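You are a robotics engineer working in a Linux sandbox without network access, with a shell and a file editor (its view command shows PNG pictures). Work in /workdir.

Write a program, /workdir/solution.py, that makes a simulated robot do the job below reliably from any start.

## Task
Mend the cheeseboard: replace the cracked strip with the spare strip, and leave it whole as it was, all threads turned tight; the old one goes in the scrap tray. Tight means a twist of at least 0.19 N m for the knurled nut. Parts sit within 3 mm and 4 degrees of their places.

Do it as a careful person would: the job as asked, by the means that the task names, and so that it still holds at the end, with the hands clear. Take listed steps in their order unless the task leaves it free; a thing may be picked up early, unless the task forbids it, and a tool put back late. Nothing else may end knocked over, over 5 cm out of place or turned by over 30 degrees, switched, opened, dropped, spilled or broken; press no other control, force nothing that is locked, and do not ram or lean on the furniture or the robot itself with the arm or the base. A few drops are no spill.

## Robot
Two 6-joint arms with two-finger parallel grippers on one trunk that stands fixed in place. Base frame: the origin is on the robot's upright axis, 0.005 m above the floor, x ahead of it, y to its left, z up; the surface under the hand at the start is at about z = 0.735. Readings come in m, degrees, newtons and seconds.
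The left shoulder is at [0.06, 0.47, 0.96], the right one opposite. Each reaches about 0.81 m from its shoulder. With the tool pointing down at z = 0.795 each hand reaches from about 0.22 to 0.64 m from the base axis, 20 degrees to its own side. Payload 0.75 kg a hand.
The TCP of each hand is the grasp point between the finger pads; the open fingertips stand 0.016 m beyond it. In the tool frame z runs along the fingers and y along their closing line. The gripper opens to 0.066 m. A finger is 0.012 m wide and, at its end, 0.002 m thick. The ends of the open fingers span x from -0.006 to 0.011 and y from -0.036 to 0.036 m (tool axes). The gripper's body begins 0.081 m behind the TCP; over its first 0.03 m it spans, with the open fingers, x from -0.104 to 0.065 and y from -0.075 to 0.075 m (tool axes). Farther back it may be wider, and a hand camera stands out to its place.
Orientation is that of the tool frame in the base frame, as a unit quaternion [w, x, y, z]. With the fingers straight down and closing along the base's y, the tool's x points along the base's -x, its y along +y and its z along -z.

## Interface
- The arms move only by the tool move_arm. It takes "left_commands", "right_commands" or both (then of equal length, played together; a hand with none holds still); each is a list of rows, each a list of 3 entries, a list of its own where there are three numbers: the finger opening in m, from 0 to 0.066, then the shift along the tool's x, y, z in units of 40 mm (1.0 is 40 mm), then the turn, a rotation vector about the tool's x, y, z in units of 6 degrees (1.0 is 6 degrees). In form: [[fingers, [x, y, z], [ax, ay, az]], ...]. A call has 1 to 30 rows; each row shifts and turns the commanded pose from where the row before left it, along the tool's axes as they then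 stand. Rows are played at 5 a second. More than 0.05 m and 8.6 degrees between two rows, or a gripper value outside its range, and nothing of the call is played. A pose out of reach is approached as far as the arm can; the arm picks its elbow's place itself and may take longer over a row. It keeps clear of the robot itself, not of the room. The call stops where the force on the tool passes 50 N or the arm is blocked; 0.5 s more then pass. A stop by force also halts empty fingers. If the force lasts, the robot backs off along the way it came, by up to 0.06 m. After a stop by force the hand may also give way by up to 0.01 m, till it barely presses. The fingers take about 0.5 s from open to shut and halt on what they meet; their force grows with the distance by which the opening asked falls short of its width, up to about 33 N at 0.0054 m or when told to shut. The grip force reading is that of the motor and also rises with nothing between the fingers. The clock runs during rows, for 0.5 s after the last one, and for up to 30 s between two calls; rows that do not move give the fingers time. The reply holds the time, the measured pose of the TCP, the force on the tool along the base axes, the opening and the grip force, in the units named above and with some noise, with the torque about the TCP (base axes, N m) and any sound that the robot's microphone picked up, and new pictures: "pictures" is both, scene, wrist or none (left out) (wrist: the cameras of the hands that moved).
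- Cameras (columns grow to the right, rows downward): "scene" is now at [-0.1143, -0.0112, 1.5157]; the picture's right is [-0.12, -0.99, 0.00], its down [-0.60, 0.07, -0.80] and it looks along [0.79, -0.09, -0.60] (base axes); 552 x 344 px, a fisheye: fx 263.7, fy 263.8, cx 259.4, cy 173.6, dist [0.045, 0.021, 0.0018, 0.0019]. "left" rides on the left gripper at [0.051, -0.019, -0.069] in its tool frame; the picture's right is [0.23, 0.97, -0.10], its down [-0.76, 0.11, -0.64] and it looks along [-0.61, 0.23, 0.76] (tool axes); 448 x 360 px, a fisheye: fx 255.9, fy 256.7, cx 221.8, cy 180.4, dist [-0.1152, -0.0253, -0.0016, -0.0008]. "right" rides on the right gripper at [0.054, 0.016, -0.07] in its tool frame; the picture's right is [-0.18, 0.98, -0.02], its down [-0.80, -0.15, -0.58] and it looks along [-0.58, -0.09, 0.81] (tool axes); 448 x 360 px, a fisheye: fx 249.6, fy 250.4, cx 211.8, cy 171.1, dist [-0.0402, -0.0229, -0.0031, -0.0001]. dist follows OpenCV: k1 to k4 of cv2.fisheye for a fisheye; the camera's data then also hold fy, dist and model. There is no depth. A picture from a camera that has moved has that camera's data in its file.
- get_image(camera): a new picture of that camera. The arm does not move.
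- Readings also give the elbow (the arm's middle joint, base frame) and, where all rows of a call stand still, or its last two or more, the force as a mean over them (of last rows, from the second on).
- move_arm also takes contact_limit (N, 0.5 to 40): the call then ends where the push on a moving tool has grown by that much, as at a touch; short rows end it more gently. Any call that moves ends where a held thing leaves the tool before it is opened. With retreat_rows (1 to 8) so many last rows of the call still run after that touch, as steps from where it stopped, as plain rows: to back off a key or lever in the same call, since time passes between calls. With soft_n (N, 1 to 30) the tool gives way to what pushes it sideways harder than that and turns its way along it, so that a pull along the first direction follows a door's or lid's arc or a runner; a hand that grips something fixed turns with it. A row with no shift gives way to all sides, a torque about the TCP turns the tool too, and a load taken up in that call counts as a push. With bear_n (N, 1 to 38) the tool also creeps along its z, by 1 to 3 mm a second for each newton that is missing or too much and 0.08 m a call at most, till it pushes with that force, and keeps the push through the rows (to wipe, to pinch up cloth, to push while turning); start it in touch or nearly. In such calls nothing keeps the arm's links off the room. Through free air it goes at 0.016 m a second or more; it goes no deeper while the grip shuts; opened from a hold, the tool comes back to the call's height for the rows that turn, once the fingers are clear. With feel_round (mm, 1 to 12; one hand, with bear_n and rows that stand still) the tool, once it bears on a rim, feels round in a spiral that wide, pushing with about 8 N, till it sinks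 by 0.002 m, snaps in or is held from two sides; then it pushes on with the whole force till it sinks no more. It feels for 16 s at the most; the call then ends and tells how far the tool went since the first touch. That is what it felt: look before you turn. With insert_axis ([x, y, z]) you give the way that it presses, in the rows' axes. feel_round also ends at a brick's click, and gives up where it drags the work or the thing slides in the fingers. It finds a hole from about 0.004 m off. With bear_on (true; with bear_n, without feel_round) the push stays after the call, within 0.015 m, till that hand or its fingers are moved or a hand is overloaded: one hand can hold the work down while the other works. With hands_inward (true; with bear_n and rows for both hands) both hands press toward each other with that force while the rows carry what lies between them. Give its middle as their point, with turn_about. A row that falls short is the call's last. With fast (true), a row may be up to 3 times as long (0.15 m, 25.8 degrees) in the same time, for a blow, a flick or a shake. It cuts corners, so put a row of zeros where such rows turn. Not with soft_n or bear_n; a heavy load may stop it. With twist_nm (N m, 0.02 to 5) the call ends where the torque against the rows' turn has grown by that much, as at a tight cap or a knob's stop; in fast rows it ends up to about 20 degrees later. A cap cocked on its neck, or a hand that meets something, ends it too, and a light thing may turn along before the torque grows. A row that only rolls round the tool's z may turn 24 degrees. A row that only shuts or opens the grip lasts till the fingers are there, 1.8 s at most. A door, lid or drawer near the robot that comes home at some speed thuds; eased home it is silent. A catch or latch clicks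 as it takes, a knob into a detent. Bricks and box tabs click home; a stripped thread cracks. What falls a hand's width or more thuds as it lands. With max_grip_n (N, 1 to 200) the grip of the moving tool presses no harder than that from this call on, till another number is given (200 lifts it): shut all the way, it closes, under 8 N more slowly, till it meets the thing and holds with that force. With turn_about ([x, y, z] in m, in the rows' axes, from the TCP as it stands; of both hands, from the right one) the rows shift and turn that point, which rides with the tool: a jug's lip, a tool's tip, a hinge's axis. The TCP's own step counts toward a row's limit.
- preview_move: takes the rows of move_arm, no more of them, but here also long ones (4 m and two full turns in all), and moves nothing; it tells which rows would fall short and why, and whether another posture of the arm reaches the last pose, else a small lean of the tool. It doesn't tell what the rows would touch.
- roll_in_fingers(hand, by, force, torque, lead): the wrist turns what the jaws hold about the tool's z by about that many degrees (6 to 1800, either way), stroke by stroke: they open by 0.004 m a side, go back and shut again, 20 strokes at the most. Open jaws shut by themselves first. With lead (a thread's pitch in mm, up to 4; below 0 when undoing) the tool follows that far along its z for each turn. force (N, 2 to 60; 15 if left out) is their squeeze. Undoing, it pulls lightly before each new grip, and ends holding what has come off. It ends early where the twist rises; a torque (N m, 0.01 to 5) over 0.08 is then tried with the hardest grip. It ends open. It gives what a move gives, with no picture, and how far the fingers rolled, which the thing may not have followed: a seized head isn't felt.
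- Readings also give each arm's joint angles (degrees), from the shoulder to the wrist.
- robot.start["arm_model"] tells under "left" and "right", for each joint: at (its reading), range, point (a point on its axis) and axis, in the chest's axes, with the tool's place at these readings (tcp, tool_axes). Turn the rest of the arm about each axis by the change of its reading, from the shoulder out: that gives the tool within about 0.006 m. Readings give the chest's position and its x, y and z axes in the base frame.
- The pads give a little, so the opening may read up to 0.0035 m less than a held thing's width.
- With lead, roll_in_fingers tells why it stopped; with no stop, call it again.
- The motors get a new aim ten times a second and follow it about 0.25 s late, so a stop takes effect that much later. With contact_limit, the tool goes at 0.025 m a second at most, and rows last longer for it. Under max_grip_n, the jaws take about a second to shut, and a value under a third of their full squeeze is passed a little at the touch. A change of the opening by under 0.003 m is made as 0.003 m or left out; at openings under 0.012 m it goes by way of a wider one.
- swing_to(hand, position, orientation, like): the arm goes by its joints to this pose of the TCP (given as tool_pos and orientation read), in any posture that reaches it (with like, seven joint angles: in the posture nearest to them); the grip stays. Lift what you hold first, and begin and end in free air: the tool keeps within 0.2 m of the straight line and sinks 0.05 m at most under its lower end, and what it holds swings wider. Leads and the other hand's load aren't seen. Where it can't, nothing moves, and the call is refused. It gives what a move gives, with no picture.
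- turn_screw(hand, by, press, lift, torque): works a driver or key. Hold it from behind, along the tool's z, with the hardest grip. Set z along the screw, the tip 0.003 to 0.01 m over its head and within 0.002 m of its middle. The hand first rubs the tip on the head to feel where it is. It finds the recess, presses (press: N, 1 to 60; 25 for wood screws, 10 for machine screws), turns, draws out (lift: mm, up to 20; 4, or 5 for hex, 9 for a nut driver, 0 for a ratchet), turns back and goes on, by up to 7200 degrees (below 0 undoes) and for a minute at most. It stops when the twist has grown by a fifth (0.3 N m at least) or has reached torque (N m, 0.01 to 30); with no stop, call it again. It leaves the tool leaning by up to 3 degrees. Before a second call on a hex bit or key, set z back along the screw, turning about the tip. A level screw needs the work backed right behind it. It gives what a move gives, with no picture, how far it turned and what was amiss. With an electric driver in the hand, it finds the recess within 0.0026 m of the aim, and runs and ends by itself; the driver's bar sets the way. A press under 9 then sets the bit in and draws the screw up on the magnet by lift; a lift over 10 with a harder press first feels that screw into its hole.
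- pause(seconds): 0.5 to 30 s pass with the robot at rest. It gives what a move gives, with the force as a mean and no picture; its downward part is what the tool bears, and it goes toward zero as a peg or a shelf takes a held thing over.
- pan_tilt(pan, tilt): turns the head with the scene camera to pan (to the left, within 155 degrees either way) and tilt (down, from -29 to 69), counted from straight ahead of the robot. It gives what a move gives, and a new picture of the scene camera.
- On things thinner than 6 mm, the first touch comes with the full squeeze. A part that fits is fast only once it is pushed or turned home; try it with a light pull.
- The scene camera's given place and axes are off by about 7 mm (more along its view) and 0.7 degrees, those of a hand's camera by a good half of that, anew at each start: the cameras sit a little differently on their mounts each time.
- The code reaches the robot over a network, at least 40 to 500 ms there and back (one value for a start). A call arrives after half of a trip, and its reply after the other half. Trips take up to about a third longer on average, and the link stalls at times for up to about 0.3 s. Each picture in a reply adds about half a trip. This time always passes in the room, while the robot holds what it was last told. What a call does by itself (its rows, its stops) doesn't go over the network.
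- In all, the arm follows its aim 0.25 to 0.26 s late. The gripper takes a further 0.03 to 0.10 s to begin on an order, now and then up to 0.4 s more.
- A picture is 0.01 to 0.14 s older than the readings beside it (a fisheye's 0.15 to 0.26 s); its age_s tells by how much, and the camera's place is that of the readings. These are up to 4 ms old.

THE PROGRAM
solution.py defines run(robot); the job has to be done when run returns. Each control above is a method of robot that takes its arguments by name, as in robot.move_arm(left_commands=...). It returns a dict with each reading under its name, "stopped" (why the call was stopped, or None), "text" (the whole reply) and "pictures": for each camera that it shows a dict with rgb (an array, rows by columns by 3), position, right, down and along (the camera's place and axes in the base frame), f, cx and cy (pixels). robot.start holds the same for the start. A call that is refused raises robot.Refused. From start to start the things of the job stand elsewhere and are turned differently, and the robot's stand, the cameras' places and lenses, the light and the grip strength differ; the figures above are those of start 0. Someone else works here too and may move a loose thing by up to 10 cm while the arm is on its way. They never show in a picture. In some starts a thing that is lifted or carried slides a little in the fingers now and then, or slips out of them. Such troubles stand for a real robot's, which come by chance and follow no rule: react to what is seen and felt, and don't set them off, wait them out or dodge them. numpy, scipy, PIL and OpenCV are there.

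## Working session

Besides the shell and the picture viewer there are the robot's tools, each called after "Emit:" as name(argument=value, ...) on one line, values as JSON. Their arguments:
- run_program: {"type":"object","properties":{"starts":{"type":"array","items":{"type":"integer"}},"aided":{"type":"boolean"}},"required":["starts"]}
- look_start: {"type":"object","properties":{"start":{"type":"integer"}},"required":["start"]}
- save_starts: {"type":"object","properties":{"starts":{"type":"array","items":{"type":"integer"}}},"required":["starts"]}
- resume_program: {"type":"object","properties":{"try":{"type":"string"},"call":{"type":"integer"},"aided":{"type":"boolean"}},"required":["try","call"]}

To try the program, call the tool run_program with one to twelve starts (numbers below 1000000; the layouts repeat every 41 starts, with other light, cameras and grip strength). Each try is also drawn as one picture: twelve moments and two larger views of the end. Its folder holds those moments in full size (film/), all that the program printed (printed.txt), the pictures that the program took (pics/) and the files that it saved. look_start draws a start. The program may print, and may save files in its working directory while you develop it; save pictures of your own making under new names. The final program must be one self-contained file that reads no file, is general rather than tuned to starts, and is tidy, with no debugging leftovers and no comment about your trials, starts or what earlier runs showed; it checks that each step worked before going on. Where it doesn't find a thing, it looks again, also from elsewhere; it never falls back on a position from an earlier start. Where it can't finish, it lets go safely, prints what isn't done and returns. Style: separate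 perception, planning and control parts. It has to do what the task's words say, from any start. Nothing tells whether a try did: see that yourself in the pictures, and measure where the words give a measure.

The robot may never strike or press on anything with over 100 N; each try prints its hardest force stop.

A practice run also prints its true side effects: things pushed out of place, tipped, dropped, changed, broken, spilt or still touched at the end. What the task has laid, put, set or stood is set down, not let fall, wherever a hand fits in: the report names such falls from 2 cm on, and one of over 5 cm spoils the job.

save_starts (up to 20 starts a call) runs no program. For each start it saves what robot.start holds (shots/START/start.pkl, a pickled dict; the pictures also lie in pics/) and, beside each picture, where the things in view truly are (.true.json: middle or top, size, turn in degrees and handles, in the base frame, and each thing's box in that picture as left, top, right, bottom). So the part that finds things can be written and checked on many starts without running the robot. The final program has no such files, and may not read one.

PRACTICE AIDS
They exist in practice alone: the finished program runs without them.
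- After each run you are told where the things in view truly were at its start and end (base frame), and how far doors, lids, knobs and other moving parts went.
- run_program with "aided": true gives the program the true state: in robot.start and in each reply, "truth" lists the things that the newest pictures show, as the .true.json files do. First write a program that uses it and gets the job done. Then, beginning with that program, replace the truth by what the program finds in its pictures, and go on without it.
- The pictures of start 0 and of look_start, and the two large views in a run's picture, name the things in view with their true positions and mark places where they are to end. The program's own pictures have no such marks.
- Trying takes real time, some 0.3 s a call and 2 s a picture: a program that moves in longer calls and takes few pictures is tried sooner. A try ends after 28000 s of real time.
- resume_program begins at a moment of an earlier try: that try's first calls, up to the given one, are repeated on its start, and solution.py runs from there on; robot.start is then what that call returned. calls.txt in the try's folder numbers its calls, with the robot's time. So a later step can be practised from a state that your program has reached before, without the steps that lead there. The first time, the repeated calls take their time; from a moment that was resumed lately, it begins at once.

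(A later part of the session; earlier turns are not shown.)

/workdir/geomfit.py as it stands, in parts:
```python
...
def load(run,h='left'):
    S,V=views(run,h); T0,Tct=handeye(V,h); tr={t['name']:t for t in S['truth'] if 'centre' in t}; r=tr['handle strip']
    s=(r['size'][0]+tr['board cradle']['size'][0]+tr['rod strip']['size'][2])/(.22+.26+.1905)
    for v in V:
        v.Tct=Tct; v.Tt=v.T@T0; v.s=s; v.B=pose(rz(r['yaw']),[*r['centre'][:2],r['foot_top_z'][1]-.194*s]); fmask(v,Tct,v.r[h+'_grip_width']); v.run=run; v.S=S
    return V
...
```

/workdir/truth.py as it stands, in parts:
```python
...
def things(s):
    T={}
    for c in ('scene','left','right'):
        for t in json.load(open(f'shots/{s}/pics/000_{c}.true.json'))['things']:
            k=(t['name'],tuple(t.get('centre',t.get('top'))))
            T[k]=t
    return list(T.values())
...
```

```bash
cd /workdir && cat src/b_see.py
```

```text
from a_geo import *


# ======================================================================================
# Perception: shapes. All of them share one scale factor, which is estimated.
# ======================================================================================

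LENGTH, THICKNESS = 220 * MM, 22 * MM
HEIGHT = {"cracked": 40 * MM, "spare": 40 * MM, "maple": 26 * MM, "handle": 44 * MM,
          "near nut": 15 * MM, "far nut": 15 * MM}
ROD_X, ROD_TOP, ROD_RADIUS = 75 * MM, 204.5 * MM, 3 * MM
NUT_RADIUS = 12.4 * MM
MAT_HALF, MAT_TOP = 140 * MM, 9 * MM
TRAY_HALF, TRAY_RIM, TRAY_FLOOR = (135 * MM, 60 * MM), 40 * MM, 4 * MM
# The middle of each part's top in the whole board, whose x runs from the near to the far rod.
SEAT = {"cracked": (0, 0, 124 * MM), "spare": (0, 0, 124 * MM), "maple": (0, 0, 150 * MM),
        "handle": (0, 0, 194 * MM), "near nut": (-ROD_X, 0, 209 * MM), "far nut": (ROD_X, 0, 209 * MM)}


def segment(a, b, count):
    a, b = np.array(a, float), np.array(b, float)
    share = (np.arange(count) + 0.7) / (count + 0.4)
    return np.hstack([a + share[:, None] * (b - a), np.tile(unit(b - a), (count, 1))])


def circle(x, z, radius, count):
    a = np.arange(count) * 2 * np.pi / count
    return np.c_[x + radius * np.cos(a), radius * np.sin(a), z + 0 * a, -np.sin(a), np.cos(a), 0 * a]


class Block:
    """A box. Its edges are rows of a point and a direction."""

    def __init__(self, low, high, step=4 * MM):
        self.low, self.high = np.array(low, float), np.array(high, float)
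        ends = np.array([self.low, self.high])
        lines = []
        for axis in range(3):
            for corner in ((0, 0, 0), (0, 0, 1), (0, 1, 0), (0, 1, 1)):
                a = ends[np.roll(corner, axis), range(3)]
                span = self.high[axis] - self.low[axis]
                lines.append(segment(a, a + span * np.eye(3)[axis], max(1, int(span / step))))
        self.lines = np.vstack(lines)

    def edges(self, eye):
        return self.lines

    def hides(self, eye, points):
        ray = eye - points + 1e-12
        t0, t1 = (self.low + 1e-6 - points) / ray, (self.high - 1e-6 - points) / ray
        enter, leave = np.minimum(t0, t1).max(1), np.maximum(t0, t1).min(1)
        return (leave > np.maximum(enter, 0.01)) & (enter < 1)


class Drum:
    """An upright cylinder on the x axis."""

    def __init__(self, x, radius, low, high, count):
        self.x, self.radius, self.low, self.high = x, radius, low, high
        self.rim = circle(x, high, radius, count)

    def edges(self, eye):
        bearing = np.arctan2(eye[1], eye[0] - self.x)
        opening = np.arccos(min(1, self.radius / np.hypot(eye[1], eye[0] - self.x)))
        lines = [self.rim]
        for a in (bearing - opening, bearing + opening) if opening > 1 else ():
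            x, y = self.x + self.radius * np.cos(a), self.radius * np.sin(a)
            lines.append(segment((x, y, self.low), (x, y, self.high), int((self.high - self.low) / (4 * MM))))
        return np.vstack(lines)

    def hides(self, eye, points):
        ray, p = eye - points + 1e-12, points[:, :2] - (self.x, 0)
        a, b = (ray[:, :2] ** 2).sum(1), (p * ray[:, :2]).sum(1)
        square = b * b - a * ((p * p).sum(1) - (self.radius - 1e-5) ** 2)
        root = np.sqrt(np.maximum(square, 0))
        t0, t1 = (self.low - points[:, 2]) / ray[:, 2], (self.high - 1e-6 - points[:, 2]) / ray[:, 2]
        enter = np.maximum((-b - root) / a, np.minimum(t0, t1))
        leave = np.minimum((-b + root) / a, np.maximum(t0, t1))
        return (square > 0) & (leave > np.maximum(enter, 0.005)) & (enter < 1)


class Marks:
    """Edges that hide nothing, such as the rim of a bore."""

    def __init__(self, *lines):
        self.lines = np.vstack(lines)

    def edges(self, eye):
        return self.lines

    def hides(self, eye, points):
        return np.zeros(len(points), bool)


def slab(half_x, half_y, low, high, step=4 * MM):
    return Block((-half_x, -half_y, low), (half_x, half_y, high), step)


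def shape_of(name):
    """The solids of a thing. Loose parts have their origin on top, the rest on the bench."""
    if name.endswith("nut"):
        return [Drum(0, NUT_RADIUS, -10 * MM, 0, 36), Marks(circle(0, 0, 3.25 * MM, 12))]
    if name in HEIGHT:
        return [slab(LENGTH / 2, THICKNESS / 2, -HEIGHT[name], 0),
                Marks(*(circle(x, 0, 3.9 * MM, 12) for x in (-ROD_X, ROD_X)))]
    if name == "board":
        levels = np.array([14, 44, 58, 84]) * MM
        return ([slab(LENGTH / 2, THICKNESS / 2, a, b, 6 * MM) for a, b in zip(levels, levels[1:])]
                + [Drum(x, ROD_RADIUS, levels[-1], ROD_TOP - MM, 10) for x in (-ROD_X, ROD_X)])
    if name == "cradle":
        rails = (((-100, 12, 14), (100, 27.3, 32)), ((-100, -27.3, 14), (100, -12, 32)),
                 ((111, -26.3, 14), (124, 26.3, 33)), ((-124, -26.3, 14), (-111, 26.3, 33)))
        return ([slab(130.5 * MM, 58.3 * MM, 2 * MM, 11.5 * MM, 6 * MM)]
                + [Block(np.array(a) * MM, np.array(b) * MM, 12 * MM) for a, b in rails])
    if name == "mat":
        return [slab(MAT_HALF, MAT_HALF, 0, MAT_TOP, 10 * MM)]
    x, y = TRAY_HALF
    corners = [(-x, -y, TRAY_RIM), (x, -y, TRAY_RIM), (x, y, TRAY_RIM), (-x, y, TRAY_RIM)]
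    return [Marks(*(segment(corners[i - 1], corners[i], 24 if i % 2 else 12) for i in range(4)))]


# Corners of a finger in the tool's frame, with y counted from half the opening.
FINGER = np.array([[0.8, -0.1, 16], [10.2, -0.1, 16], [10.2, 2.5, 16], [18.6, 19.9, -25], [-23, 6.4, -50],
                   [22, 27, -42], [24, 60, -50], [24, 60, -85], [-28, 8, -85], [-28, 8, -64],
                   [26, 6, -50]]) * MM


def finger_corners(opening):
    return [(FINGER + (0, opening / 2, 0)) * (1, sign, 1) for sign in (-1, 1)]


def finger_edges(opening):
    return np.vstack([segment(c[i], c[j], count) for c in finger_corners(opening)
                      for i, j, count in ((0, 4, 20), (0, 1, 3), (2, 3, 16))])


# ======================================================================================
# Perception: pictures
# ======================================================================================

def sample(image, uv):
    """Values of an image at an array of pixel places."""
    grid = uv.reshape(len(uv), -1, 2).astype(np.float32)
    return cv2.remap(image, grid, None, cv2.INTER_LINEAR).reshape(uv.shape[:-1] + image.shape[2:])


class Picture:
    """One fisheye picture with its lens data."""

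    def __init__(self, camera, data):
        self.camera, self.rgb = camera, data["rgb"]
        self.focal = np.array([data["f"], data["fy"]])
        self.centre = np.array([data["cx"], data["cy"]])
        self.dist = np.array(data["dist"])
        axes = np.array([data["right"], data["down"], data["along"]]).T
        self.stated = pose(Rotation.from_matrix(axes).as_matrix(), data["position"])
        gain = 200 / max(np.percentile(self.rgb.max(2), 85), 40)
        self.smooth = cv2.GaussianBlur(self.rgb.astype(np.float32) * np.float32(gain), (0, 0), 0.7)
        lit = (cv2.blur(self.rgb.max(2), (15, 15)) > 10).astype(np.float32)
        self.usable = cv2.erode(lit, np.ones((21, 21)))
        self.usable[:4] = self.usable[-4:] = self.usable[:, :4] = self.usable[:, -4:] = 0

    def project(self, points):
        """Pixel places of points given in the camera's frame."""
        radius = np.hypot(points[..., 0], points[..., 1]) + 1e-12
        angle = np.arctan2(radius, points[..., 2])
        bend = np.polyval([*self.dist[::-1], 1], np.minimum(angle, 1.15) ** 2)
        return points[..., :2] * (angle * bend / radius)[..., None] * self.focal + self.centre

    def shows(self, uv):
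        return sample(self.usable, uv) > 0.99

    def mask_fingers(self, tool_in_camera, opening):
        mask = np.zeros(self.usable.shape, np.uint8)
        share = np.linspace(0, 1, 9)[:, None, None, None]
        for corners in finger_corners(opening):
            for group in ((0, 1, 2, 3, 4, 5, 10), (4, 5, 6, 7, 8, 9, 10)):
                c = corners[list(group)]
                filled = (c[None, :, None] * share + c[None, None] * (1 - share)).reshape(-1, 3)
                uv = self.project(apply(tool_in_camera, filled))
                cv2.fillConvexPoly(mask, cv2.convexHull(uv.round().astype(np.int32)), 1)
        self.usable[cv2.dilate(mask, np.ones((7, 7))) > 0] = 0

    def edge_field(self):
        """Edge direction at each pixel, as a doubled angle with a length of up to one."""
        gx, gy = (cv2.Sobel(self.smooth, cv2.CV_32F, *d) / 8 for d in ((1, 0), (0, 1)))
        field = np.dstack([(gx * gx - gy * gy).sum(2), 2 * (gx * gy).sum(2)])
        return field * (self.usable / (np.linalg.norm(field, axis=2) + 100))[..., None]

    def edges_near(self, uv, normal, reach):
        """Offsets along each normal at which the colour changes most, and the size of that change."""
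        steps = np.arange(-reach - 1, reach + 1.01, 0.5)
        line = uv[:, None] + steps[:, None] * normal[:, None]
        along = (normal[:, ::-1] * (1, -1))[:, None]
        profile = np.mean([sample(self.smooth, line + k * along) for k in (-1.5, -0.5, 0.5, 1.5)], axis=0)
        change = np.linalg.norm(profile[:, 2:] - profile[:, :-2], axis=2)
        a, b, c = change[:, :-2], change[:, 1:-1], change[:, 2:]
        peak = (b > a) & (b >= c) & (b > 4) & self.shows(line[:, 2:-2])
        offset = steps[2:-2] + 0.25 * (a - c) / np.minimum(a - 2 * b + c, -1e-6)
        return np.where(peak, offset, 99), np.where(peak, b, 0)


# ======================================================================================
# Perception: the estimate of where everything is
# ======================================================================================

def spread(xy=0.0, z=0.0, tilt=0.0, yaw=0.0):
    """Standard deviations of a pose, from millimetres and degrees."""
    return np.array([xy * MM, xy * MM, z * MM, tilt * DEG, tilt * DEG, yaw * DEG]) + 1e-7


class Thing:
    """A rigid thing. It hangs from a parent frame by a scaled anchor and a fixed pose."""

    def __init__(self, name, parent, anchor, local):
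        self.solids = shape_of(name)
        self.parent, self.anchor, self.local = parent, np.array(anchor, float), local
        self.seen, self.match = 0, 0.0


class World:
    """A Kalman filter over the things' poses and the errors of the arms and cameras.

    Each picture is taken in by drawing the things' edges onto the edges found in it.
    """

    WOBBLE = spread(0.4, 0.4, 0.08, 0.08)
    EDGE_NOISE = 0.8

    def __init__(self, start):
        self.mean, self.cov, self.index = np.zeros(0), np.zeros((0, 0)), {}
        self.things, self.links, self.mount, self.q, self.q_seen, self.opening = {}, {}, {}, {}, {}, {}
        self.assume("scale", [1], [0.05])
        self.assume("bench", [0.74], [0.008])
        self.assume("scene lens", np.zeros(6), spread(5, 9, 0.5, 0.5))
        for side in ("left", "right"):
            self.links[side] = Linkage(start, side)
            self.mount[side] = inverse(read_pose(start, side)) @ Picture(side, start["pictures"][side]).stated
            self.assume(side + " zero", np.zeros(6), np.array([0.5, 0.5, 0.7, 1.5, 2, 2]) * DEG)
            self.assume(side + " sag", np.zeros(6), np.array([1e-4, 0.05, 0.12, 0.4, 0.4, 1e-4]) * DEG)
            self.assume(side + " tool", (-2 * MM, 0, 0), np.full(3, 0.3 * MM))
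            self.assume(side + " wobble", np.zeros(6), self.WOBBLE)
            self.assume(side + " lens", np.zeros(6), spread(2.5, 5, 0.3, 0.3))
        self.read(start)
        self.q_seen = dict(self.q)

    def __getitem__(self, name):
        return self.mean[self.index[name]]

    @property
    def scale(self):
        return self["scale"][0]

    def assume(self, name, mean, sd):
        """Set a block of the state afresh."""
        if name not in self.index:
            self.index[name] = len(self.mean) + np.arange(len(mean))
            self.mean = np.pad(self.mean, (0, len(mean)))
            self.cov = np.pad(self.cov, (0, len(mean)))
        i = self.index[name]
        self.mean[i] = mean
        self.cov[i] = self.cov[:, i] = 0
        self.loosen(name, sd)

    def loosen(self, name, sd):
        i = self.index[name]
        self.cov[i, i] += np.square(sd)

    def put(self, name, parent, local, sd, anchor=(0, 0, 0)):
        self.things[name] = Thing(name, parent, anchor, local)
        self.assume(name, np.zeros(6), sd)

    def hand_to(self, name, parent, sd):
        """Let a thing ride on another frame from where it is now."""
        self.put(name, parent, inverse(self.pose(parent)) @ self.pose(name), sd)

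    def read(self, reply):
        for side, links in self.links.items():
            self.q[side] = links.solve(read_pose(reply, side))
            self.opening[side] = reply[side + "_grip_width"]

    def tool_at(self, side, q):
        """Where the tool truly is when its joints read q."""
        links = self.links[side]
        true = links.forward(q + self[side + " zero"] + self[side + " sag"] * links.loads(q))
        return true @ shift(*self[side + " tool"]) @ nudge(self[side + " wobble"])

    def joints_for(self, side, T):
        """The joint readings at which the tool truly is at T."""
        aim = T
        for _ in range(4):
            q = self.links[side].solve(aim)
            aim = T @ inverse(self.tool_at(side, q)) @ self.links[side].forward(q)
        return self.links[side].solve(aim)

    def pose(self, name):
        if name == "bench":
            return shift(z=self["bench"][0])
        if name in self.links:
            return self.tool_at(name, self.q[name])
        if name.endswith("lens"):
            camera = name.split()[0]
            holder = self.pose(camera) if camera in self.links else np.eye(4)
            return holder @ self.mount[camera] @ nudge(self[name])
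        thing = self.things[name]
        return self.pose(thing.parent) @ shift(*thing.anchor * self.scale) @ thing.local @ nudge(self[name])

    def blocks_of(self, name):
        if name in self.links:
            return [name + part for part in (" zero", " sag", " tool", " wobble")]
        if name in self.things:
            return [name, "scale"] + self.blocks_of(self.things[name].parent)
        camera = name.split()[0]
        return [name] + (self.blocks_of(camera) if camera in self.links else [])

    def twists(self, name):
        """How a frame moves with each entry of the state, as twists in the base frame."""
        out, back = np.zeros((6, len(self.mean))), inverse(self.pose(name))
        for i in np.unique(np.concatenate([self.index[b] for b in self.blocks_of(name)])):
            self.mean[i] += 1e-6
            D = self.pose(name) @ back
            self.mean[i] -= 1e-6
            out[:, i] = np.array([*D[:3, 3], D[2, 1], D[0, 2], D[1, 0]]) / 1e-6
        return out

    def outline(self, picture, names):
        """For each named thing, those of its edge points that the picture can show unmixed."""
        lens = self.pose(picture.camera + " lens")
        sized = np.diag([self.scale] * 3 + [1])
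        frames = {name: inverse(lens) @ self.pose(name) @ sized for name in self.things}
        backs = {name: np.linalg.inv(T) for name, T in frames.items()}
        edges = [np.vstack([s.edges(backs[name][:3, 3]) for s in thing.solids])
                 for name, thing in self.things.items()]
        owner = np.repeat(list(self.things), [len(e) for e in edges])
        points = np.vstack([apply(T, e[:, :3]) for T, e in zip(frames.values(), edges)])
        ways = unit(np.vstack([e[:, 3:] @ T[:3, :3].T for T, e in zip(frames.values(), edges)]))
        uv = picture.project(points)
        slant = np.linalg.norm(np.cross(ways, unit(points)), axis=1)
        keep = np.flatnonzero(picture.shows(uv) & (points[:, 2] > 0.01) & (slant > 0.25))
        for name, thing in self.things.items():
            for solid in thing.solids:
                keep = keep[~solid.hides(backs[name][:3, 3], apply(backs[name], points[keep]))]
        points, ways, uv = points[keep], ways[keep], uv[keep]
        along = unit(picture.project(points + 1e-4 * ways) - uv)
        i, j = cKDTree(uv).query_pairs(7, output_type="ndarray").T
        gap = uv[j] - uv[i]
        mixed = ((np.abs(gap[:, 0] * along[i, 1] - gap[:, 1] * along[i, 0]) < 2.2)
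                 & (np.abs((along[i] * along[j]).sum(1)) > 0.9)
                 & (np.linalg.norm(np.cross(points[j] - points[i], ways[i]), axis=1) > 13 * MM))
        keep = np.delete(keep, np.r_[i[mixed], j[mixed]])
        rows = np.vstack(edges)
        return {name: rows[keep[owner[keep] == name]] for name in names}

    def drawn(self, picture, outline):
        """Base frame points, pixel places and pixel normals of an outline."""
        back = inverse(self.pose(picture.camera + " lens"))
        points, ways = [], []
        for name, rows in outline.items():
            T = self.pose(name)
            points.append(apply(T, rows[:, :3] * (self.scale if name in self.things else 1)))
            ways.append(rows[:, 3:] @ T[:3, :3].T)
        points, ways = np.vstack(points), np.vstack(ways)
        uv = picture.project(apply(back, points))
        along = unit(picture.project(apply(back, points + 1e-4 * ways)) - uv)
        return points, uv, along[:, ::-1] * (-1, 1)

    def slopes(self, picture, outline):
        """How each outline point moves in the picture with each entry of the state."""
        lens = picture.camera + " lens"
        back, lens_twists = inverse(self.pose(lens)), self.twists(lens)
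        points, uv, _ = self.drawn(picture, outline)
        per_metre = np.stack([picture.project(apply(back, points + 1e-6 * e)) - uv for e in np.eye(3)], 2) / 1e-6
        per_twist = np.concatenate([per_metre, np.cross(points[:, None], per_metre)], 2)
        out, first = [], 0
        for name, rows in outline.items():
            own = slice(first, first + len(rows))
            first += len(rows)
            out.append(per_twist[own] @ (self.twists(name) - lens_twists))
            if name in self.things:
                growth = rows[:, :3] @ self.pose(name)[:3, :3].T
                out[-1][:, :, self.index["scale"][0]] += (per_metre[own] * growth[:, None]).sum(2)
        return np.vstack(out)

    def root(self):
        """A matrix that turns unit normal draws into likely errors of the state."""
        values, vectors = np.linalg.eigh(self.cov)
        return (vectors * np.sqrt(np.maximum(values, 0)))[:, values > 1e-13]

    def rough_fit(self, picture, outline, root):
        """Search the likely errors at random for the one that lays the outline on most edges."""
        _, uv, normal = self.drawn(picture, outline)
        moves = self.slopes(picture, outline) @ root
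        some = slice(None, None, max(1, len(uv) // 160))
        uv, normal, moves = uv[some], normal[some], moves[some]
        _, sizes, modes = np.linalg.svd(np.einsum("nk,nkm->nm", normal, moves), full_matrices=False)
        sizes = sizes / np.sqrt(len(uv))
        if sizes[0] < 1.5:
            return np.zeros(root.shape[1])
        modes, sizes = modes[sizes > 0.5], sizes[sizes > 0.5]
        moves = (moves @ modes.T).reshape(-1, len(modes))
        wanted = np.c_[normal[:, 0] ** 2 - normal[:, 1] ** 2, 2 * normal[:, 0] * normal[:, 1]].ravel()
        field = picture.edge_field()
        fields = [cv2.GaussianBlur(field, (0, 0), b) * b for b in np.geomspace(np.clip(sizes[0] / 3, 1, 4), 1, 9)]
        random, results = np.random.default_rng(0), []
        for _ in range(4):
            middle, cov = np.zeros(len(modes)), np.eye(len(modes)) * 1.5
            for blurred in fields:
                draws = random.multivariate_normal(middle, cov, 700)
                found = sample(blurred, uv + (draws @ moves.T).reshape(len(draws), -1, 2))
                score = found.reshape(len(draws), -1) @ wanted / len(uv) - 0.003 * (draws ** 2).sum(1)
                best = draws[np.argsort(-score)[:30]]
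                middle, cov = best.mean(0), np.atleast_2d(np.cov(best.T)) * 1.4
            results.append((score.max(), middle))
        return max(results, key=lambda r: r[0])[1] @ modes

    def fit(self, picture, outline_of):
        """Update the state from one picture; tell for each frame how many points were seen and matched."""
        prior, root = self.mean.copy(), self.root()
        outline = outline_of()
        if sum(map(len, outline.values())) < 10:
            return {name: (0, 0.0) for name in outline}
        error = self.rough_fit(picture, outline, root)
        for gates in ((4, 4, 3, 3, 2, 2), (2, 1.5, 1.5, 1.2, 1.2)):
            self.mean = prior + root @ error
            outline = max(outline_of(), outline, key=lambda o: sum(map(len, o.values())) >= 10)
            _, uv, normal = self.drawn(picture, outline)
            slope = np.einsum("nk,nkm->nm", normal, self.slopes(picture, outline)) @ root
            offsets, sizes = picture.edges_near(uv, normal, 2 * gates[0])
            origin, rows = error, np.arange(len(uv))
            for gate in gates:
                miss = offsets - (slope @ (error - origin))[:, None]
                choice = (np.sqrt(sizes) * np.exp(-0.5 * (miss / gate) ** 2)).argmax(1)
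                miss, size = miss[rows, choice], sizes[rows, choice]
                weight = size ** 2 / (size ** 2 + 100) / (1 + (miss / (0.6 * gate)) ** 2) ** 2 / self.EDGE_NOISE ** 2
                stiffness = slope.T * weight @ slope + np.eye(len(error))
                error = error + np.linalg.solve(stiffness, slope.T * weight @ miss - error)
        self.mean = prior + root @ error
        self.cov = root @ np.linalg.solve(stiffness, root.T)
        hits = np.split((np.abs(miss) < 1) & (size > 6), np.cumsum([len(r) for r in outline.values()])[:-1])
        return {name: (len(h), h.sum() / max(1, len(h))) for name, h in zip(outline, hits)}

    def fit_fingers(self, picture):
        """Find how a hand's camera sits from the outline of its own fingers."""
        side = picture.camera
        rows = finger_edges(self.opening[side])

        def outline_of():
            return {side: rows[picture.shows(self.drawn(picture, {side: rows})[1])]}

        return self.fit(picture, outline_of)[side][1]

    def admit(self, picture):
        """Make a new picture ready for use; the arm's unexplained error fades with its travel."""
        side = picture.camera
        if side not in self.links:
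            self.mount[side] = picture.stated
            return
        kept = np.exp(-np.linalg.norm(self.q[side] - self.q_seen[side]) / 1.0 - 0.01)
        i = self.index[side + " wobble"]
        self.mean[i] *= kept
        self.cov[i] *= kept
        self.cov[:, i] *= kept
        self.loosen(side + " wobble", self.WOBBLE * np.sqrt(1 - kept ** 2))
        self.q_seen[side] = self.q[side]
        picture.mask_fingers(inverse(self.pose(side + " lens")) @ self.pose(side), self.opening[side])

    def observe(self, picture, names=None):
        names = list(self.things) if names is None else names
        for name, (seen, match) in self.fit(picture, lambda: self.outline(picture, names)).items():
            self.things[name].seen, self.things[name].match = seen, match
```

```bash
cd /workdir && cat src/c_plan.py src/d_ctl.py src/x_dev.py src/x_e5.py
```

```text
from b_see import *


# ======================================================================================
# Planning
# ======================================================================================

PINCH = np.array([5.5, 0, 15]) * MM
NUT_DEPTH = 7 * MM


def grip_pose(azimuth, tilt, depth, along=0.0):
    """The tool's pose in the frame of a part. A positive tilt has the camera on top."""
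    return shift(x=along, z=-depth) @ turn(z=azimuth) @ turn(y=-tilt) @ turn(x=np.pi) @ shift(*-PINCH)


def plan_strokes(world, side, nut):
    """The tilt at which to turn a nut, and the azimuths that the hand can sweep."""
    plans = []
    for tilt in np.arange(0, -41, -8) * DEG:
        run, last = [], None
        for azimuth in np.arange(-360, 361, 6) * DEG:
            low, high = (world.joints_for(side, nut @ grip_pose(azimuth, tilt, depth))
                         for depth in (NUT_DEPTH, -18 * MM))
            fine = world.links[side].allows(low, 3 * DEG) and world.links[side].allows(high, 3 * DEG)
            if not fine or (run and np.abs(low - last).max() > 30 * DEG):
                run = []
            if fine:
                run = run + [azimuth]
                plans.append((min(azimuth - run[0], 240 * DEG) * (1 + 0.6 * tilt), azimuth - run[0], tilt, run))
            last = low
    if not plans:
        raise Trouble("a nut is out of reach")
    return max(plans)[2:]
from c_plan import *


# ======================================================================================
# Control
# ======================================================================================

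class Arm:
    """Moves one tool to true poses, making up for the friction in each joint."""

    def __init__(self, robot, world, side):
        self.robot, self.world, self.side = robot, world, side
        self.links = world.links[side]
        self.reply = robot.start
        self.command = read_pose(robot.start, side)
        self.fingers = 0.066
        self.offset = np.zeros(6)

    @property
    def q(self):
        return self.world.q[self.side]

    @property
    def pose(self):
        return self.world.pose(self.side)

    @property
    def opening(self):
        return self.world.opening[self.side]

    def lead(self, q, way):
        """How far the aim has to lead each joint to keep it moving one way."""
        load = self.links.loads(q)[1]
        sag = np.array([0, 0.45 - 0.13 * load, -0.2, 0, 0, 0])
        friction = np.array([0.14, 0.55 + 0.07 * abs(load), 0.33, 0.16, 0.2, 0.2])
        return self.offset + (sag + way * friction) * DEG

    def play(self, commands, **options):
        """Send commanded poses as rows of move_arm; tell whether they ran without a stop."""
        rows = []
        for goal in commands:
            start = self.command
            distance, angle = apart(start, goal)
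            count = int(max(distance / 0.048, angle / (8.4 * DEG))) + 1
            for k in range(count):
                new = between(start, goal, (k + 1) / count)
                step, self.command = inverse(self.command) @ new, new
                rows.append([float(self.fingers), (step[:3, 3] / 0.04).round(7).tolist(),
                             (rotvec(step) / (6 * DEG)).round(7).tolist()])
        for first in range(0, len(rows), 30):
            self.reply = self.robot.move_arm(**{self.side + "_commands": rows[first:first + 30]}, **options)
            self.world.read(self.reply)
            if self.reply["stopped"]:
                self.command = self.links.forward(self.q)
                return False
        return True

    def track(self, path, learn=0.7, **options):
        """Lead the joints through a list of joint readings."""
        commands, aim, at, way = [], self.links.solve(self.command), self.q, np.zeros(6)
        for q in path:
            moving = np.abs(q - at) > 0.03 * DEG
            way = np.where(moving, np.sign(q - at), way)
            at = np.where(moving | (way * (q - at) > 0), q, at)
            aim = np.where(way != 0, at + self.lead(q, way), aim)
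            commands.append(self.links.forward(aim))
        for command in commands[::-1]:
            distance, angle = apart(command, commands[-1])
            if distance > 15 * MM or angle > 0.3 * DEG:
                break
            command[:3, :3] = commands[-1][:3, :3]
        done = self.play(commands, **options)
        if done:
            self.offset += learn * np.abs(way) * (at - self.q)
        return done

    def line(self, goals, step=0.025):
        """Joint readings along straight lines through the goals, easing in at the end."""
        path, last, q_last = [], self.pose, self.q
        for goal in goals:
            q_goal = self.world.joints_for(self.side, goal)
            distance, angle = apart(last, goal)[0], np.abs(q_goal - q_last).max()
            count = int(max(distance / step, angle / (8 * DEG))) + 1
            shares = list(np.arange(1, count + 1) / count)
            if goal is goals[-1] and (distance / count > 5 * MM or angle / count > 3 * DEG):
                shares[-1:] = [1 - 0.45 / count, 1 - 0.15 / count, 1]
            for share in shares:
                T = self.world.tool_at(self.side, q_last + share * (q_goal - q_last))
                T[:3, 3] = last[:3, 3] + share * (goal[:3, 3] - last[:3, 3])
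                path.append(self.world.joints_for(self.side, T))
            last, q_last = goal, q_goal
        if not all(map(self.links.allows, path)) or np.abs(np.diff([self.q] + path, axis=0)).max() > 45 * DEG:
            raise Trouble(f"the {self.side} arm cannot follow a path")
        return path

    def move(self, *goals, step=0.025, **options):
        return self.track(self.line(goals, step), **options)

    def hop(self, goal, learn):
        target, *above = (self.world.joints_for(self.side, shift(z=z * MM) @ goal) for z in (0, 12, 8, 5, 2.5))
        way = np.where(target - above[0] > -0.05 * DEG, 1, -1)
        self.track([above[0] - 0.4 * DEG * way] * 2 + [above[0] - 0.15 * DEG * way, *above, target], learn)

    def slide(self, *steps, **options):
        return self.play([shift(*step) @ self.command for step in steps], **options)

    def grip(self, opening, **options):
        self.fingers = opening
        self.play([self.command], **options)
from d_ctl import *
import pickle, time, traceback, copy
np.set_printoptions(precision=2,suppress=True,linewidth=220)
OUT=[]
def say(*a): OUT.append(' '.join(str(x) for x in a))
class Rec:
    def __init__(s,robot):
        s._r=robot; s.start=robot.start; s.Refused=robot.Refused; s.log=[('start',{},robot.start)]
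    def __getattr__(s,n):
        def f(**k):
            r=getattr(s._r,n)(**k); s.log.append((n,k,r))
            if r.get('stopped'): say('   STOP',len(s.log)-1,r['stopped'])
            ex=[l for l in r['text'].split('\n') if not l.startswith(('left_','right_','chest','head','clock','taken','left joints allow','right joints allow'))]
            if ex: say('   TEXT',len(s.log)-1,ex)
            return r
        return f
    def save(s):
        pickle.dump(s.log,open('log.pkl','wb')); open('out.txt','w').write('\n'.join(OUT)+'\n')
def overlay(W,pic,k=2):
    im=cv2.resize(pic.rgb[...,::-1],None,fx=k,fy=k,interpolation=cv2.INTER_CUBIC)
    o=W.outline(pic,list(W.things)) if W.things else {}
    for j,(n,rows) in enumerate(o.items()):
        if len(rows):
            for u in W.drawn(pic,{n:rows})[1]: cv2.circle(im,tuple(int(round(a*16)) for a in (u+.5)*k-.5),16,[(0,255,0),(255,255,0),(255,0,255),(0,255,255)][j%4],-1,cv2.LINE_AA,4)
    return im
def v6(T): return np.r_[T[:3,3]*1000,rotvec(T)/DEG]
def truth_init(W,start):
    tr={t['name']:t for t in start['truth'] if 'centre' in t}; r=tr['handle strip']
    W.assume('scale',[r['size'][0]/.22],[.01]); W.assume('bench',[tr['board cradle']['foot_top_z'][0]],[.003])
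    W.put('cradle','bench',shift(*r['centre'][:2])@turn(z=r['yaw']*DEG),spread(3,0,0,1))
    W.put('board','cradle',np.eye(4),spread(.3,.2,.05,.1))
    for n in('cracked','maple','handle','near nut','far nut'): W.put(n,'board',np.eye(4),spread(.2,.2,0,.1),SEAT[n])
def grasp(T,az,tilt): return T@turn(z=az*DEG)@turn(y=-tilt*DEG)@turn(x=np.pi)@shift(*-np.array(PINCH))
from x_dev import *
def run(robot):
    R=Rec(robot)
    try: main(R)
    except Exception: say(traceback.format_exc())
    finally: R.save()
def main(R):
    W=World(R.start); L=Arm(R,W,'left'); Rt=Arm(R,W,'right'); truth_init(W,R.start)
    def look(c='left',fing=False):
        L.play([L.command],pictures='wrist'); r=L.reply; p=Picture(c,r['pictures'][c])
        if fing: say('fingers',W.fit_fingers(p),W[c+' lens']*1000)
        W.admit(p); W.observe(p); n=len(R.log)-1
        say(n,'look',{k[:6]:(t.seen,round(float(t.match),2)) for k,t in W.things.items() if t.seen},'nut',v6(inverse(W.pose('board'))@W.pose('near nut')),[(t['name'][:5],t['centre'],t['yaw'],t['tilt']) for t in r['truth'] if 'nut' in t['name'] or 'handle' in t['name']])
        cv2.imwrite(f'o{n:03d}.jpg',overlay(W,p))
    def st(tag,goal=None):
        r=L.reply; say(len(R.log)-1,tag,r['clock'],'' if goal is None else np.r_[(L.pose[:3,3]-goal[:3,3])*1000,rotvec(L.pose@inverse(goal))/DEG],'F',r['left_wrist_force'],r['left_ft_torque'],r['left_grip_width'],r['left_grip_force'])
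    Rt.move(shift(0,-.2,0)@Rt.pose)
    L.move(grasp(W.pose('handle')@shift(z=.08),0,30)); look(fing=True)
    L.move(grasp(W.pose('handle')@shift(0,-.03,.04),30,30)); look()
    tilt,az=plan_strokes(W,'left',W.pose('near nut')); say(tilt,az[0]/DEG,az[-1]/DEG)
    az=az[7:][:41]
    L.fingers=.04
    for a in (az[-1],az[0]):
        L.move(W.pose('near nut')@grip_pose(a,tilt,-.02)); look()
    for k in range(16):
        N=W.pose('near nut')
        g=N@grip_pose(az[0],tilt,NUT_DEPTH); L.move(g); st('at',g)
        if k==0: L.hop(g,1); st('at',g)
        L.grip(0.)
        gs=[N@grip_pose(a,tilt,NUT_DEPTH-1.2*MM*(a-az[0])/(2*np.pi)) for a in az]
        L.move(*gs[4::4],learn=0); st('turn',gs[-1])
        z0=L.pose[2,3]
        L.move(shift(z=.003)@gs[-1],learn=0); st('pull',gs[-1]); 
        W.loosen('near nut',spread(.1,2,.2)); W.loosen('board',spread(.3,1,.3,.2)); look()
        if L.pose[2,3]-z0>.0022 and k>3:
            L.move(shift(z=.008)@gs[-1],learn=0); st('pull2',gs[-1]);W.loosen('near nut',spread(.3,4,.2)); W.loosen('board',spread(.3,2,.5,.2));  look()
            if L.pose[2,3]-z0>.006: break
        L.move(gs[-1],learn=0)
        L.grip(.04); st('open',gs[-1]); W.loosen('near nut',spread(.1,1,.2)); W.loosen('board',spread(.3,1,.3,.2)); look()
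        L.move(*gs[-5::-4])
```

```bash
cd /workdir && cat truth.py mont.py strokes.py plate.py && python3 -c "
import pickle,json
s=pickle.load(open('shots/1/start.pkl','rb'))
print(s.keys()); print(s['text']); print(s['pictures']['scene'].keys())
" && ls shots/1 shots/1/pics && cat shots/1/pics/000_scene.true.json | python3 -c "
import json,sys
for t in json.load(sys.stdin): print(t)"
```

```text
import json,glob
def things(s):
    T={}
    for c in ('scene','left','right'):
        for t in json.load(open(f'shots/{s}/pics/000_{c}.true.json'))['things']:
            k=(t['name'],tuple(t.get('centre',t.get('top'))))
            T[k]=t
    return list(T.values())
if __name__=='__main__':
  import sys
  for s in range(int(sys.argv[1]),int(sys.argv[2])):
    T=things(s)
    st=sorted([t for t in T if 'strip' in t['name'] and 'spare' not in t['name']],key=lambda t:t['foot_top_z'][0])
    g=lambda n:[t for t in T if t['name']==n and 'centre' in t]
    r=st[0]
    print(s,r['centre'][:2],r['yaw'],r['size'],r['foot_top_z'],' '.join(f"{t['name'][:4]}{t['size'][2]*1000:.0f}" + ('' if abs(t['yaw']-r['yaw'])<3 else '*') for t in st[1:]),'top',st[-1]['foot_top_z'][1])
    import numpy as np
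    n=g('knurled nut')
    print('    nuts',[(t['size'],t['foot_top_z'],t['yaw']) for t in n], round(float(np.linalg.norm(np.array(n[0]['centre'])-n[-1]['centre'])),4))
    print('    ',*[(k[:5],g(k)[0]['centre'],g(k)[0]['yaw']) for k in ('spare strip','scrap tray','repair parts board') if g(k)], g('repair parts board')[0]['size'], g('repair parts board')[0]['foot_top_z'],set(t['name'] for t in T if 'strip' not in t['name'])-{'knurled nut','scrap tray','repair parts board','board cradle'})
import sys, cv2, numpy as np
def mont(ims, cols, scale=1.0):
    ims=[cv2.resize(i,None,fx=scale,fy=scale,interpolation=cv2.INTER_CUBIC if scale>1 else cv2.INTER_AREA) for i in ims]
    h=max(i.shape[0] for i in ims); w=max(i.shape[1] for i in ims)
    rows=(len(ims)+cols-1)//cols
    o=np.zeros((rows*h,cols*w,3),np.uint8)
    for k,i in enumerate(ims):
        o[k//cols*h:k//cols*h+i.shape[0],k%cols*w:k%cols*w+i.shape[1]]=i
    return o
if __name__=='__main__':
    out,cols,scale=sys.argv[1],int(sys.argv[2]),float(sys.argv[3])
    cv2.imwrite(out,mont([cv2.imread(f) for f in sys.argv[4:]],cols,scale))
import sys,glob,json; sys.path.insert(0,'src')
from x_dev import *
from truth import *
def rng(links,N,tilt,m=3*DEG):
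    azs=np.arange(-360,361,5); best=(0,0,0); run=None;qp=None
    for a in azs:
        qs=[links.solve(grasp(N@shift(z=h),a,tilt)) for h in(-.007,.02)]
        ok=all(np.all(q>links.LOW+m) and np.all(q<links.HIGH-m) for q in qs)
        if ok and run is not None and np.abs(qs[0]-qp).max()<.6: pass
        else: run=a if ok else None
        qp=qs[0]
        if run is not None and a-run>best[0]: best=(a-run,run,a)
    return best
for k in range(40):
    st=pickle.load(open(f'shots/{k}/start.pkl','rb'))
    tr=json.load(open(glob.glob(f'shots/{k}/pics/*scene.true.json')[0]))
    tr=tr if isinstance(tr,list) else tr['things']
    h=[t for t in tr if t['name']=='board cradle'][0]; s=max(h['size'])/.26
    B=shift(*h['centre'][:2],h['foot_top_z'][0])@turn(z=h['yaw']*DEG)
    out=[]
    for nut in('near nut','far nut'):
      N=B@shift(*np.array(SEAT[nut])*s)
      for side in ('left','right'):
        if nut=='near nut' and side=='right': continue
        out.append([int(rng(Linkage(st,side),N,t)[0]) for t in ((0,10,20,30,-10,-20,-30,-40) if nut=='far nut' and side=='left' else (0,-20))])
    print(k,B[:3,3].round(2),round(s,2),out)
import sys; sys.path.insert(0,'src')
from x_dev import *
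from truth import things
ims=[]
for k in (35,9,19,0):
    st=pickle.load(open(f'shots/{k}/start.pkl','rb'))
    for c in ('scene','right'):
        p=Picture(c,st['pictures'][c]); im=cv2.resize(p.rgb[...,::-1],None,fx=2,fy=2)
        im=np.clip((im/255.)**.6*255,0,255).astype(np.uint8)
        for z,col in((.74,(0,255,0)),(.81,(0,0,255))):
          for x in (.2,):
            P=np.c_[np.full(60,x),np.linspace(-.6,.6,60),np.full(60,z)]
            for u in p.project(apply(inverse(p.stated),P)): cv2.circle(im,tuple((u*2).astype(int).tolist()),2,col,-1)
        cv2.imwrite(f'v/p_{k}_{c}.png',im)
for k in range(40):
    T=things(k); g=lambda n:([t for t in T if t['name']==n and 'centre' in t]+[None])[0]
    print(k,*[(n[:5],g(n)['centre'][:2],g(n)['yaw']) for n in('rod strip','spare strip','repair parts board','scrap tray','leaflet') if g(n)])
dict_keys(['stopped', 'text', 'clock', 'left_tool_pos', 'left_orientation', 'left_wrist_force', 'left_ft_torque', 'left_grip_width', 'left_grip_force', 'left_joint angles', 'left_elbow', 'right_tool_pos', 'right_orientation', 'right_wrist_force', 'right_ft_torque', 'right_grip_width', 'right_grip_force', 'right_joint angles', 'right_elbow', 'chest position', 'chest axes', 'head pan, tilt', 'pictures', 'arm_model'])
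clock: 0.0
left_tool_pos: [0.3126, 0.1673, 1.06]
left_orientation: [-0.004, 0.001, 1.0, 0.004]
left_wrist_force: [-0.3, 0.7, 0.4]
left_ft_torque: [0.01, 0.02, 0.02]
left_grip_width: 0.066
left_grip_force: 0.1
left_joint angles: [50.2, 7.2, 0.0, 80.9, 0.0, 92.5, 50.1]
left_elbow: [0.122, 0.3961, 1.2499]
right_tool_pos: [0.2867, -0.0445, 1.0587]
right_orientation: [-0.004, -0.001, 1.0, -0.007]
right_wrist_force: [0.6, 0.2, 0.2]
right_ft_torque: [0.01, 0.03, -0.02]
right_grip_width: 0.066
right_grip_force: 0.0
right_joint angles: [62.0, 27.5, 0.0, 51.1, 0.0, 102.4, 61.9]
right_elbow: [0.15, -0.301, 1.1988]
chest position: [0.0, -0.0001, 0.9599]
chest axes: [[1.0, 0.0, 0.0], [0.0, 1.0, 0.0], [0.0, 0.0, 1.0]]
head pan, tilt: [3.0, 32.8]
dict_keys(['position', 'right', 'down', 'along', 'f', 'cx', 'cy', 'fy', 'dist', 'model', 'age_s', 'rgb'])
shots/1:
pics
start.pkl

shots/1/pics:
000_left.json
000_left.png
000_left.true.json
000_right.json
000_right.png
000_right.true.json
000_scene.json
000_scene.png
000_scene.true.json
time_s
things
```

View /workdir/start0/pics/000_scene.png

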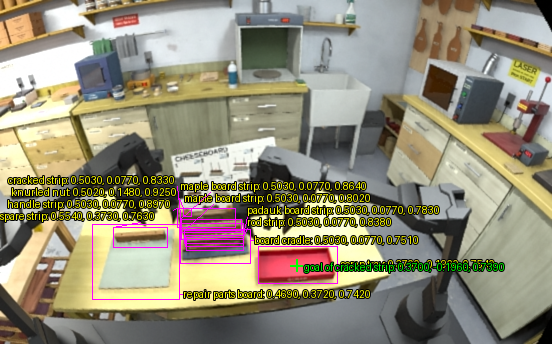

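```bash
cd /workdir && ls runs/016_start1 | head -20; head -c 5000 runs/016_start1/out.txt
```

```text
calls.txt
film
film.png
log.pkl
o003.jpg
o005.jpg
o007.jpg
o010.jpg
o017.jpg
o020.jpg
o028.jpg
o031.jpg
o039.jpg
o042.jpg
o050.jpg
o053.jpg
o061.jpg
o064.jpg
o072.jpg
o075.jpg
fingers 0.8701298701298701 [-2.22  0.06 -1.44 -1.59 -0.97 -1.49]
3 look {'cradle': (132, 1.0), 'handle': (69, 0.96), 'near n': (50, 0.9), 'far nu': (51, 0.96)} nut [-71.32  -0.06 198.82   0.     0.    -0.  ] [('handl', [0.4, 0.103, 0.895], -83.0, 0), ('knurl', [0.392, 0.174, 0.923], -83.0, 0), ('knurl', [0.409, 0.032, 0.923], -83.0, 0)]
5 look {'cradle': (105, 0.99), 'board': (1, 1.0), 'cracke': (2, 0.5), 'maple': (3, 1.0), 'handle': (73, 0.95), 'far nu': (49, 0.92)} nut [-71.21  -0.06 198.46   0.    -0.     0.  ] [('handl', [0.4, 0.103, 0.895], -83.0, 0), ('knurl', [0.392, 0.174, 0.923], -83.0, 0), ('knurl', [0.409, 0.032, 0.923], -83.0, 0)]
0.0 -300.0 29.999999999999996
7 look {'cradle': (70, 0.94), 'handle': (46, 0.91), 'near n': (52, 0.88)} nut [-71.09  -0.04 198.23   0.    -0.     0.  ] [('handl', [0.4, 0.103, 0.895], -83.0, 0), ('knurl', [0.392, 0.174, 0.923], -83.0, 0), ('knurl', [0.409, 0.032, 0.923], -83.0, 0)]
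10 look {'cradle': (87, 0.98), 'board': (33, 1.0), 'cracke': (109, 0.99), 'maple': (111, 0.99), 'handle': (143, 0.96), 'near n': (52, 0.9), 'far nu': (41, 0.95)} nut [-71.17  -0.01 198.3    0.    -0.     0.  ] [('handl', [0.4, 0.103, 0.895], -83.0, 0), ('knurl', [0.392, 0.174, 0.923], -83.0, 0), ('knurl', [0.409, 0.032, 0.923], -83.0, 0)]
11 at 28.9 [ 0.65 -0.38  1.27  0.14 -0.11 -0.17] F [0.8, -1.4, 3.3] [0.15, 0.19, 0.0] 0.04 0.0
12 at 31.2 [-0.02  1.05  0.11 -0.31 -0.18  0.06] F [0.7, -1.5, 2.8] [0.1, 0.18, 0.04] 0.04 0.0
15 turn 40.4 [-0.31 -0.92 -1.34  0.13  0.04 -0.49] F [3.4, -2.4, -3.4] [0.01, -0.17, -0.04] 0.0226 33.2
16 pull 41.4 [-0.72 -0.62 -1.05  0.22  0.11 -0.07] F [0.5, -0.4, -8.1] [-0.14, -0.28, -0.04] 0.0226 32.9
17 look {'cradle': (66, 0.95), 'handle': (37, 0.89), 'near n': (32, 0.91)} nut [-71.14   0.01 199.48   0.     0.02   0.  ] [('handl', [0.4, 0.103, 0.896], -83.0, 0), ('knurl', [0.392, 0.174, 0.925], 156.0, 0), ('knurl', [0.408, 0.032, 0.924], -83.0, 0)]
19 open 44.4 [-0.46 -0.66  0.91 -0.1  -0.26  0.1 ] F [6.2, -7.1, 0.7] [0.16, 0.14, -0.02] 0.0398 0.1
20 look {'cradle': (69, 0.96), 'handle': (42, 0.93), 'near n': (52, 0.85)} nut [-71.13  -0.   199.28   0.01   0.02   0.  ] [('handl', [0.4, 0.103, 0.895], -83.0, 0), ('knurl', [0.392, 0.174, 0.924], 156.0, 0), ('knurl', [0.408, 0.033, 0.923], -83.0, 0)]
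23 at 54.8 [ 0.45 -0.07 -0.18  0.09 -0.18 -0.42] F [5.5, -5.2, -0.6] [-0.2, -0.18, 0.04] 0.0398 0.0
26 turn 64.1 [-0.26 -0.41 -0.11  0.08  0.11 -0.18] F [4.5, -3.9, 1.3] [-0.11, -0.03, -0.04] 0.0226 33.1
27 pull 64.9 [-0.57 -0.51 -0.11  0.07  0.11  0.07] F [1.9, -2.1, -5.9] [-0.12, -0.18, -0.01] 0.0226 32.8
28 look {'cradle': (67, 0.96), 'handle': (38, 0.92), 'near n': (32, 0.94)} nut [-71.11   0.02 200.07   0.02   0.04   0.  ] [('handl', [0.4, 0.103, 0.895], -83.0, 0), ('knurl', [0.392, 0.174, 0.925], 35.0, 0), ('knurl', [0.408, 0.032, 0.923], -83.0, 0)]
30 open 68.4 [-0.39 -0.54 -0.09  0.07  0.1   0.09] F [2.9, -2.6, 1.6] [0.14, 0.16, 0.0] 0.0398 0.0
31 look {'cradle': (68, 0.96), 'handle': (43, 0.95), 'near n': (52, 0.87)} nut [-71.1    0.02 200.05   0.06   0.05  -0.  ] [('handl', [0.4, 0.103, 0.895], -83.0, 0), ('knurl', [0.392, 0.174, 0.924], 35.0, 0), ('knurl', [0.409, 0.032, 0.923], -83.0, 0)]
34 at 78.8 [-0.52 -0.28 -0.95  0.03  0.23 -0.11] F [-5.2, 4.8, -1.6] [-0.05, -0.09, 0.0] 0.0398 0.0
37 turn 88.0 [-0.23  0.79 -1.56  0.31  0.01 -0.38] F [8.1, -5.3, 0.5] [0.25, 0.22, -0.01] 0.0226 32.6
38 pull 88.9 [-0.44  0.89 -1.07  0.4   0.09  0.03] F [0.0, 0.0, -8.1] [-0.16, -0.34, -0.04] 0.0226 32.9
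39 look {'cradle': (65, 0.95), 'handle': (34, 0.94), 'near n': (32, 0.97)} nut [-71.08   0.05 200.71   0.05   0.07  -0.  ] [('handl', [0.399, 0.103, 0.896], -83.0, 0), ('knurl', [0.391, 0.174, 0.926], -85.0, 0), ('knurl', [0.408, 0.032, 0.924], -83.0, 0)]
41 open 91.9 [ 1.03 -0.77  1.98 -0.41 -0.55  0.03] F [4.5, -5.0, -1.7] [0.15, 0.15, 0.05] 0.0398 0.1
42 look {'cradle': (69, 1.0), 'handle': (43, 0.86), 'near n': (52, 0.83)} nut [-71.05   0.02 200.79   0.07   0.02  -0.  ] [('handl', [0.4, 0.103, 0.895], -83.0, 0), ('knurl', [0.392, 0.174, 0.925], -85.0, 0), ('knurl', [0.409, 0.032, 0.923], -83.0, 0)]
45 at 102.3 [-0.29  0.85 -1.69  0.27 -0.02 -0.07] F [-5.3, 4.4, -1.3] [-0.09, -0.11, 0.03] 0.0398 0.1
48 turn 111.7 [-1.22 -0.61 -1.99 -0.01 -0.   -0.34] F [8.2, -5.8, -0.6] [0.09, 0.13, -0.05] 0.0226 32.8
49 pull 113.0 [-1.22 -0.61 -0.31  0.07  0.07 -0.17] F [-0.1, -0.3, -10.3] [-0.2, -0.39, -0.02] 0.0226 32.8
50 look {'cradle': (67, 0.99), 'handle': (36, 0.94), 'near n': (32, 0.94)} nut [-71.04   0.05 201.67   0.08   0.07  -0.  ] [('handl', [0.399, 0.102, 0.897], -83.0, 1), ('knurl', [0.391, 0.173, 0.928], 154.0, 1), ('knurl', [0.407, 0.031, 0.925], -83.0, 1)]
52 open 116.9 [-0.71 -1.78  0.17 -0.27 -0.05  0.09] F [2.7, -2.1, 0.7] [0.13, 0.2, -0.01] 0.0396 0.2
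53 look {'cradle': (69, 0.97), 'handle': (42, 0.95), 'near n': (52, 0.79)} nut [-71.04   0.03 201.35   0.15  -0.01  -0.  ] [('handl', [0.401, 0.103, 0.895], -83.0, 0), ('knurl', [0.392, 0.174, 0.926], 154.0, 0), ('knu
```

```bash
cd /workdir && python3 -c "
from truth import things
for k in range(40):
    T=things(k); g=lambda n:([t for t in T if t['name']==n and 'centre' in t]+[None])[0]
    print(k,*[(n[:3],*g(n)['centre'][:2],g(n)['yaw']) for n in('rod strip','spare strip','repair parts board','scrap tray') if g(n)],round(g('rod strip')['size'][0]/.22,2),g('board cradle')['foot_top_z'][0], round(g('spare strip')['foot_top_z'][0]-g('board cradle')['foot_top_z'][0],3))
for t in things(0): print(t)
"; cat runs/016_start1/calls.txt | head -8
```

```text
0 ('rod', 0.503, 0.077, -89.0) ('spa', 0.554, 0.373, -89.0) ('rep', 0.469, 0.372, -89.0) ('scr', 0.37, -0.196, -96.0) 0.94 0.735 0.009
1 ('rod', 0.4, 0.103, -83.0) ('spa', 0.421, 0.403, -83.0) ('rep', 0.336, 0.393, -83.0) ('scr', 0.498, -0.176, -93.0) 0.95 0.732 0.008
2 ('rod', 0.419, 0.138, -93.0) ('spa', 0.5, 0.429, -93.0) ('rep', 0.407, 0.434, -93.0) ('scr', 0.388, -0.221, -97.0) 1.04 0.746 0.01
3 ('rod', 0.394, 0.131, -93.0) ('spa', 0.473, 0.423, -93.0) ('rep', 0.377, 0.427, -93.0) ('scr', 0.344, -0.181, -99.0) 1.07 0.742 0.009
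4 ('rod', 0.416, 0.019, -90.0) ('spa', 0.479, 0.314, -90.0) ('rep', 0.386, 0.314, -90.0) ('scr', 0.379, -0.298, -91.0) 1.03 0.736 0.009
5 ('rod', 0.422, 0.109, -94.0) ('spa', 0.503, 0.399, -94.0) ('rep', 0.412, 0.406, -94.0) ('scr', 0.426, -0.209, -107.0) 1.01 0.734 0.009
6 ('rod', 0.411, 0.121, -86.0) ('spa', 0.449, 0.42, -86.0) ('rep', 0.361, 0.414, -86.0) ('scr', 0.34, -0.19, -86.0) 0.99 0.738 0.009
7 ('rod', 0.445, 0.087, -91.0) ('spa', 0.51, 0.381, -91.0) ('rep', 0.42, 0.382, -91.0) ('scr', 0.338, -0.243, -91.0) 1.0 0.74 0.009
8 ('rod', 0.368, 0.112, -91.0) ('spa', 0.428, 0.407, -91.0) ('rep', 0.34, 0.407, -91.0) ('scr', 0.37, -0.186, -97.0) 0.97 0.731 0.008
9 ('rod', 0.372, 0.09, -88.0) ('spa', 0.425, 0.386, -88.0) ('rep', 0.299, 0.395, -82.0) ('scr', 0.35, -0.23, -90.0) 1.02 0.743 0.009
10 ('rod', 0.391, 0.071, -90.0) ('spa', 0.46, 0.366, -90.0) ('rep', 0.364, 0.367, -90.0) ('scr', 0.368, -0.273, -94.0) 1.07 0.742 0.01
11 ('rod', 0.427, 0.095, -88.0) ('spa', 0.478, 0.392, -88.0) ('rep', 0.385, 0.388, -88.0) ('scr', 0.353, -0.213, -90.0) 1.04 0.748 0.009
12 ('rod', 0.408, 0.14, -92.0) ('spa', 0.475, 0.433, -92.0) ('rep', 0.39, 0.436, -92.0) ('scr', 0.381, -0.162, -61.0) 0.95 0.73 0.009
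1 2.8 s move_arm
2 7.7 s move_arm
3 8.6 s move_arm
4 11.4 s move_arm
5 12.2 s move_arm
6 17.4 s move_arm
7 18.3 s move_arm
8 25.2 s move_armTraceback (most recent call last):
  File "<string>", line 5, in <module>
    print(k,*[(n[:3],*g(n)['centre'][:2],g(n)['yaw']) for n in('rod strip','spare strip','repair parts board','scrap tray') if g(n)],round(g('rod strip')['size'][0]/.22,2),g('board cradle')['foot_top_z'][0], round(g('spare strip')['foot_top_z'][0]-g('board cradle')['foot_top_z'][0],3))
                                                                                                                                                                            ~~~~~~~~~~~~~~~~~^^^^^^^^^^^^^^
TypeError: 'NoneType' object is not subscriptable
```

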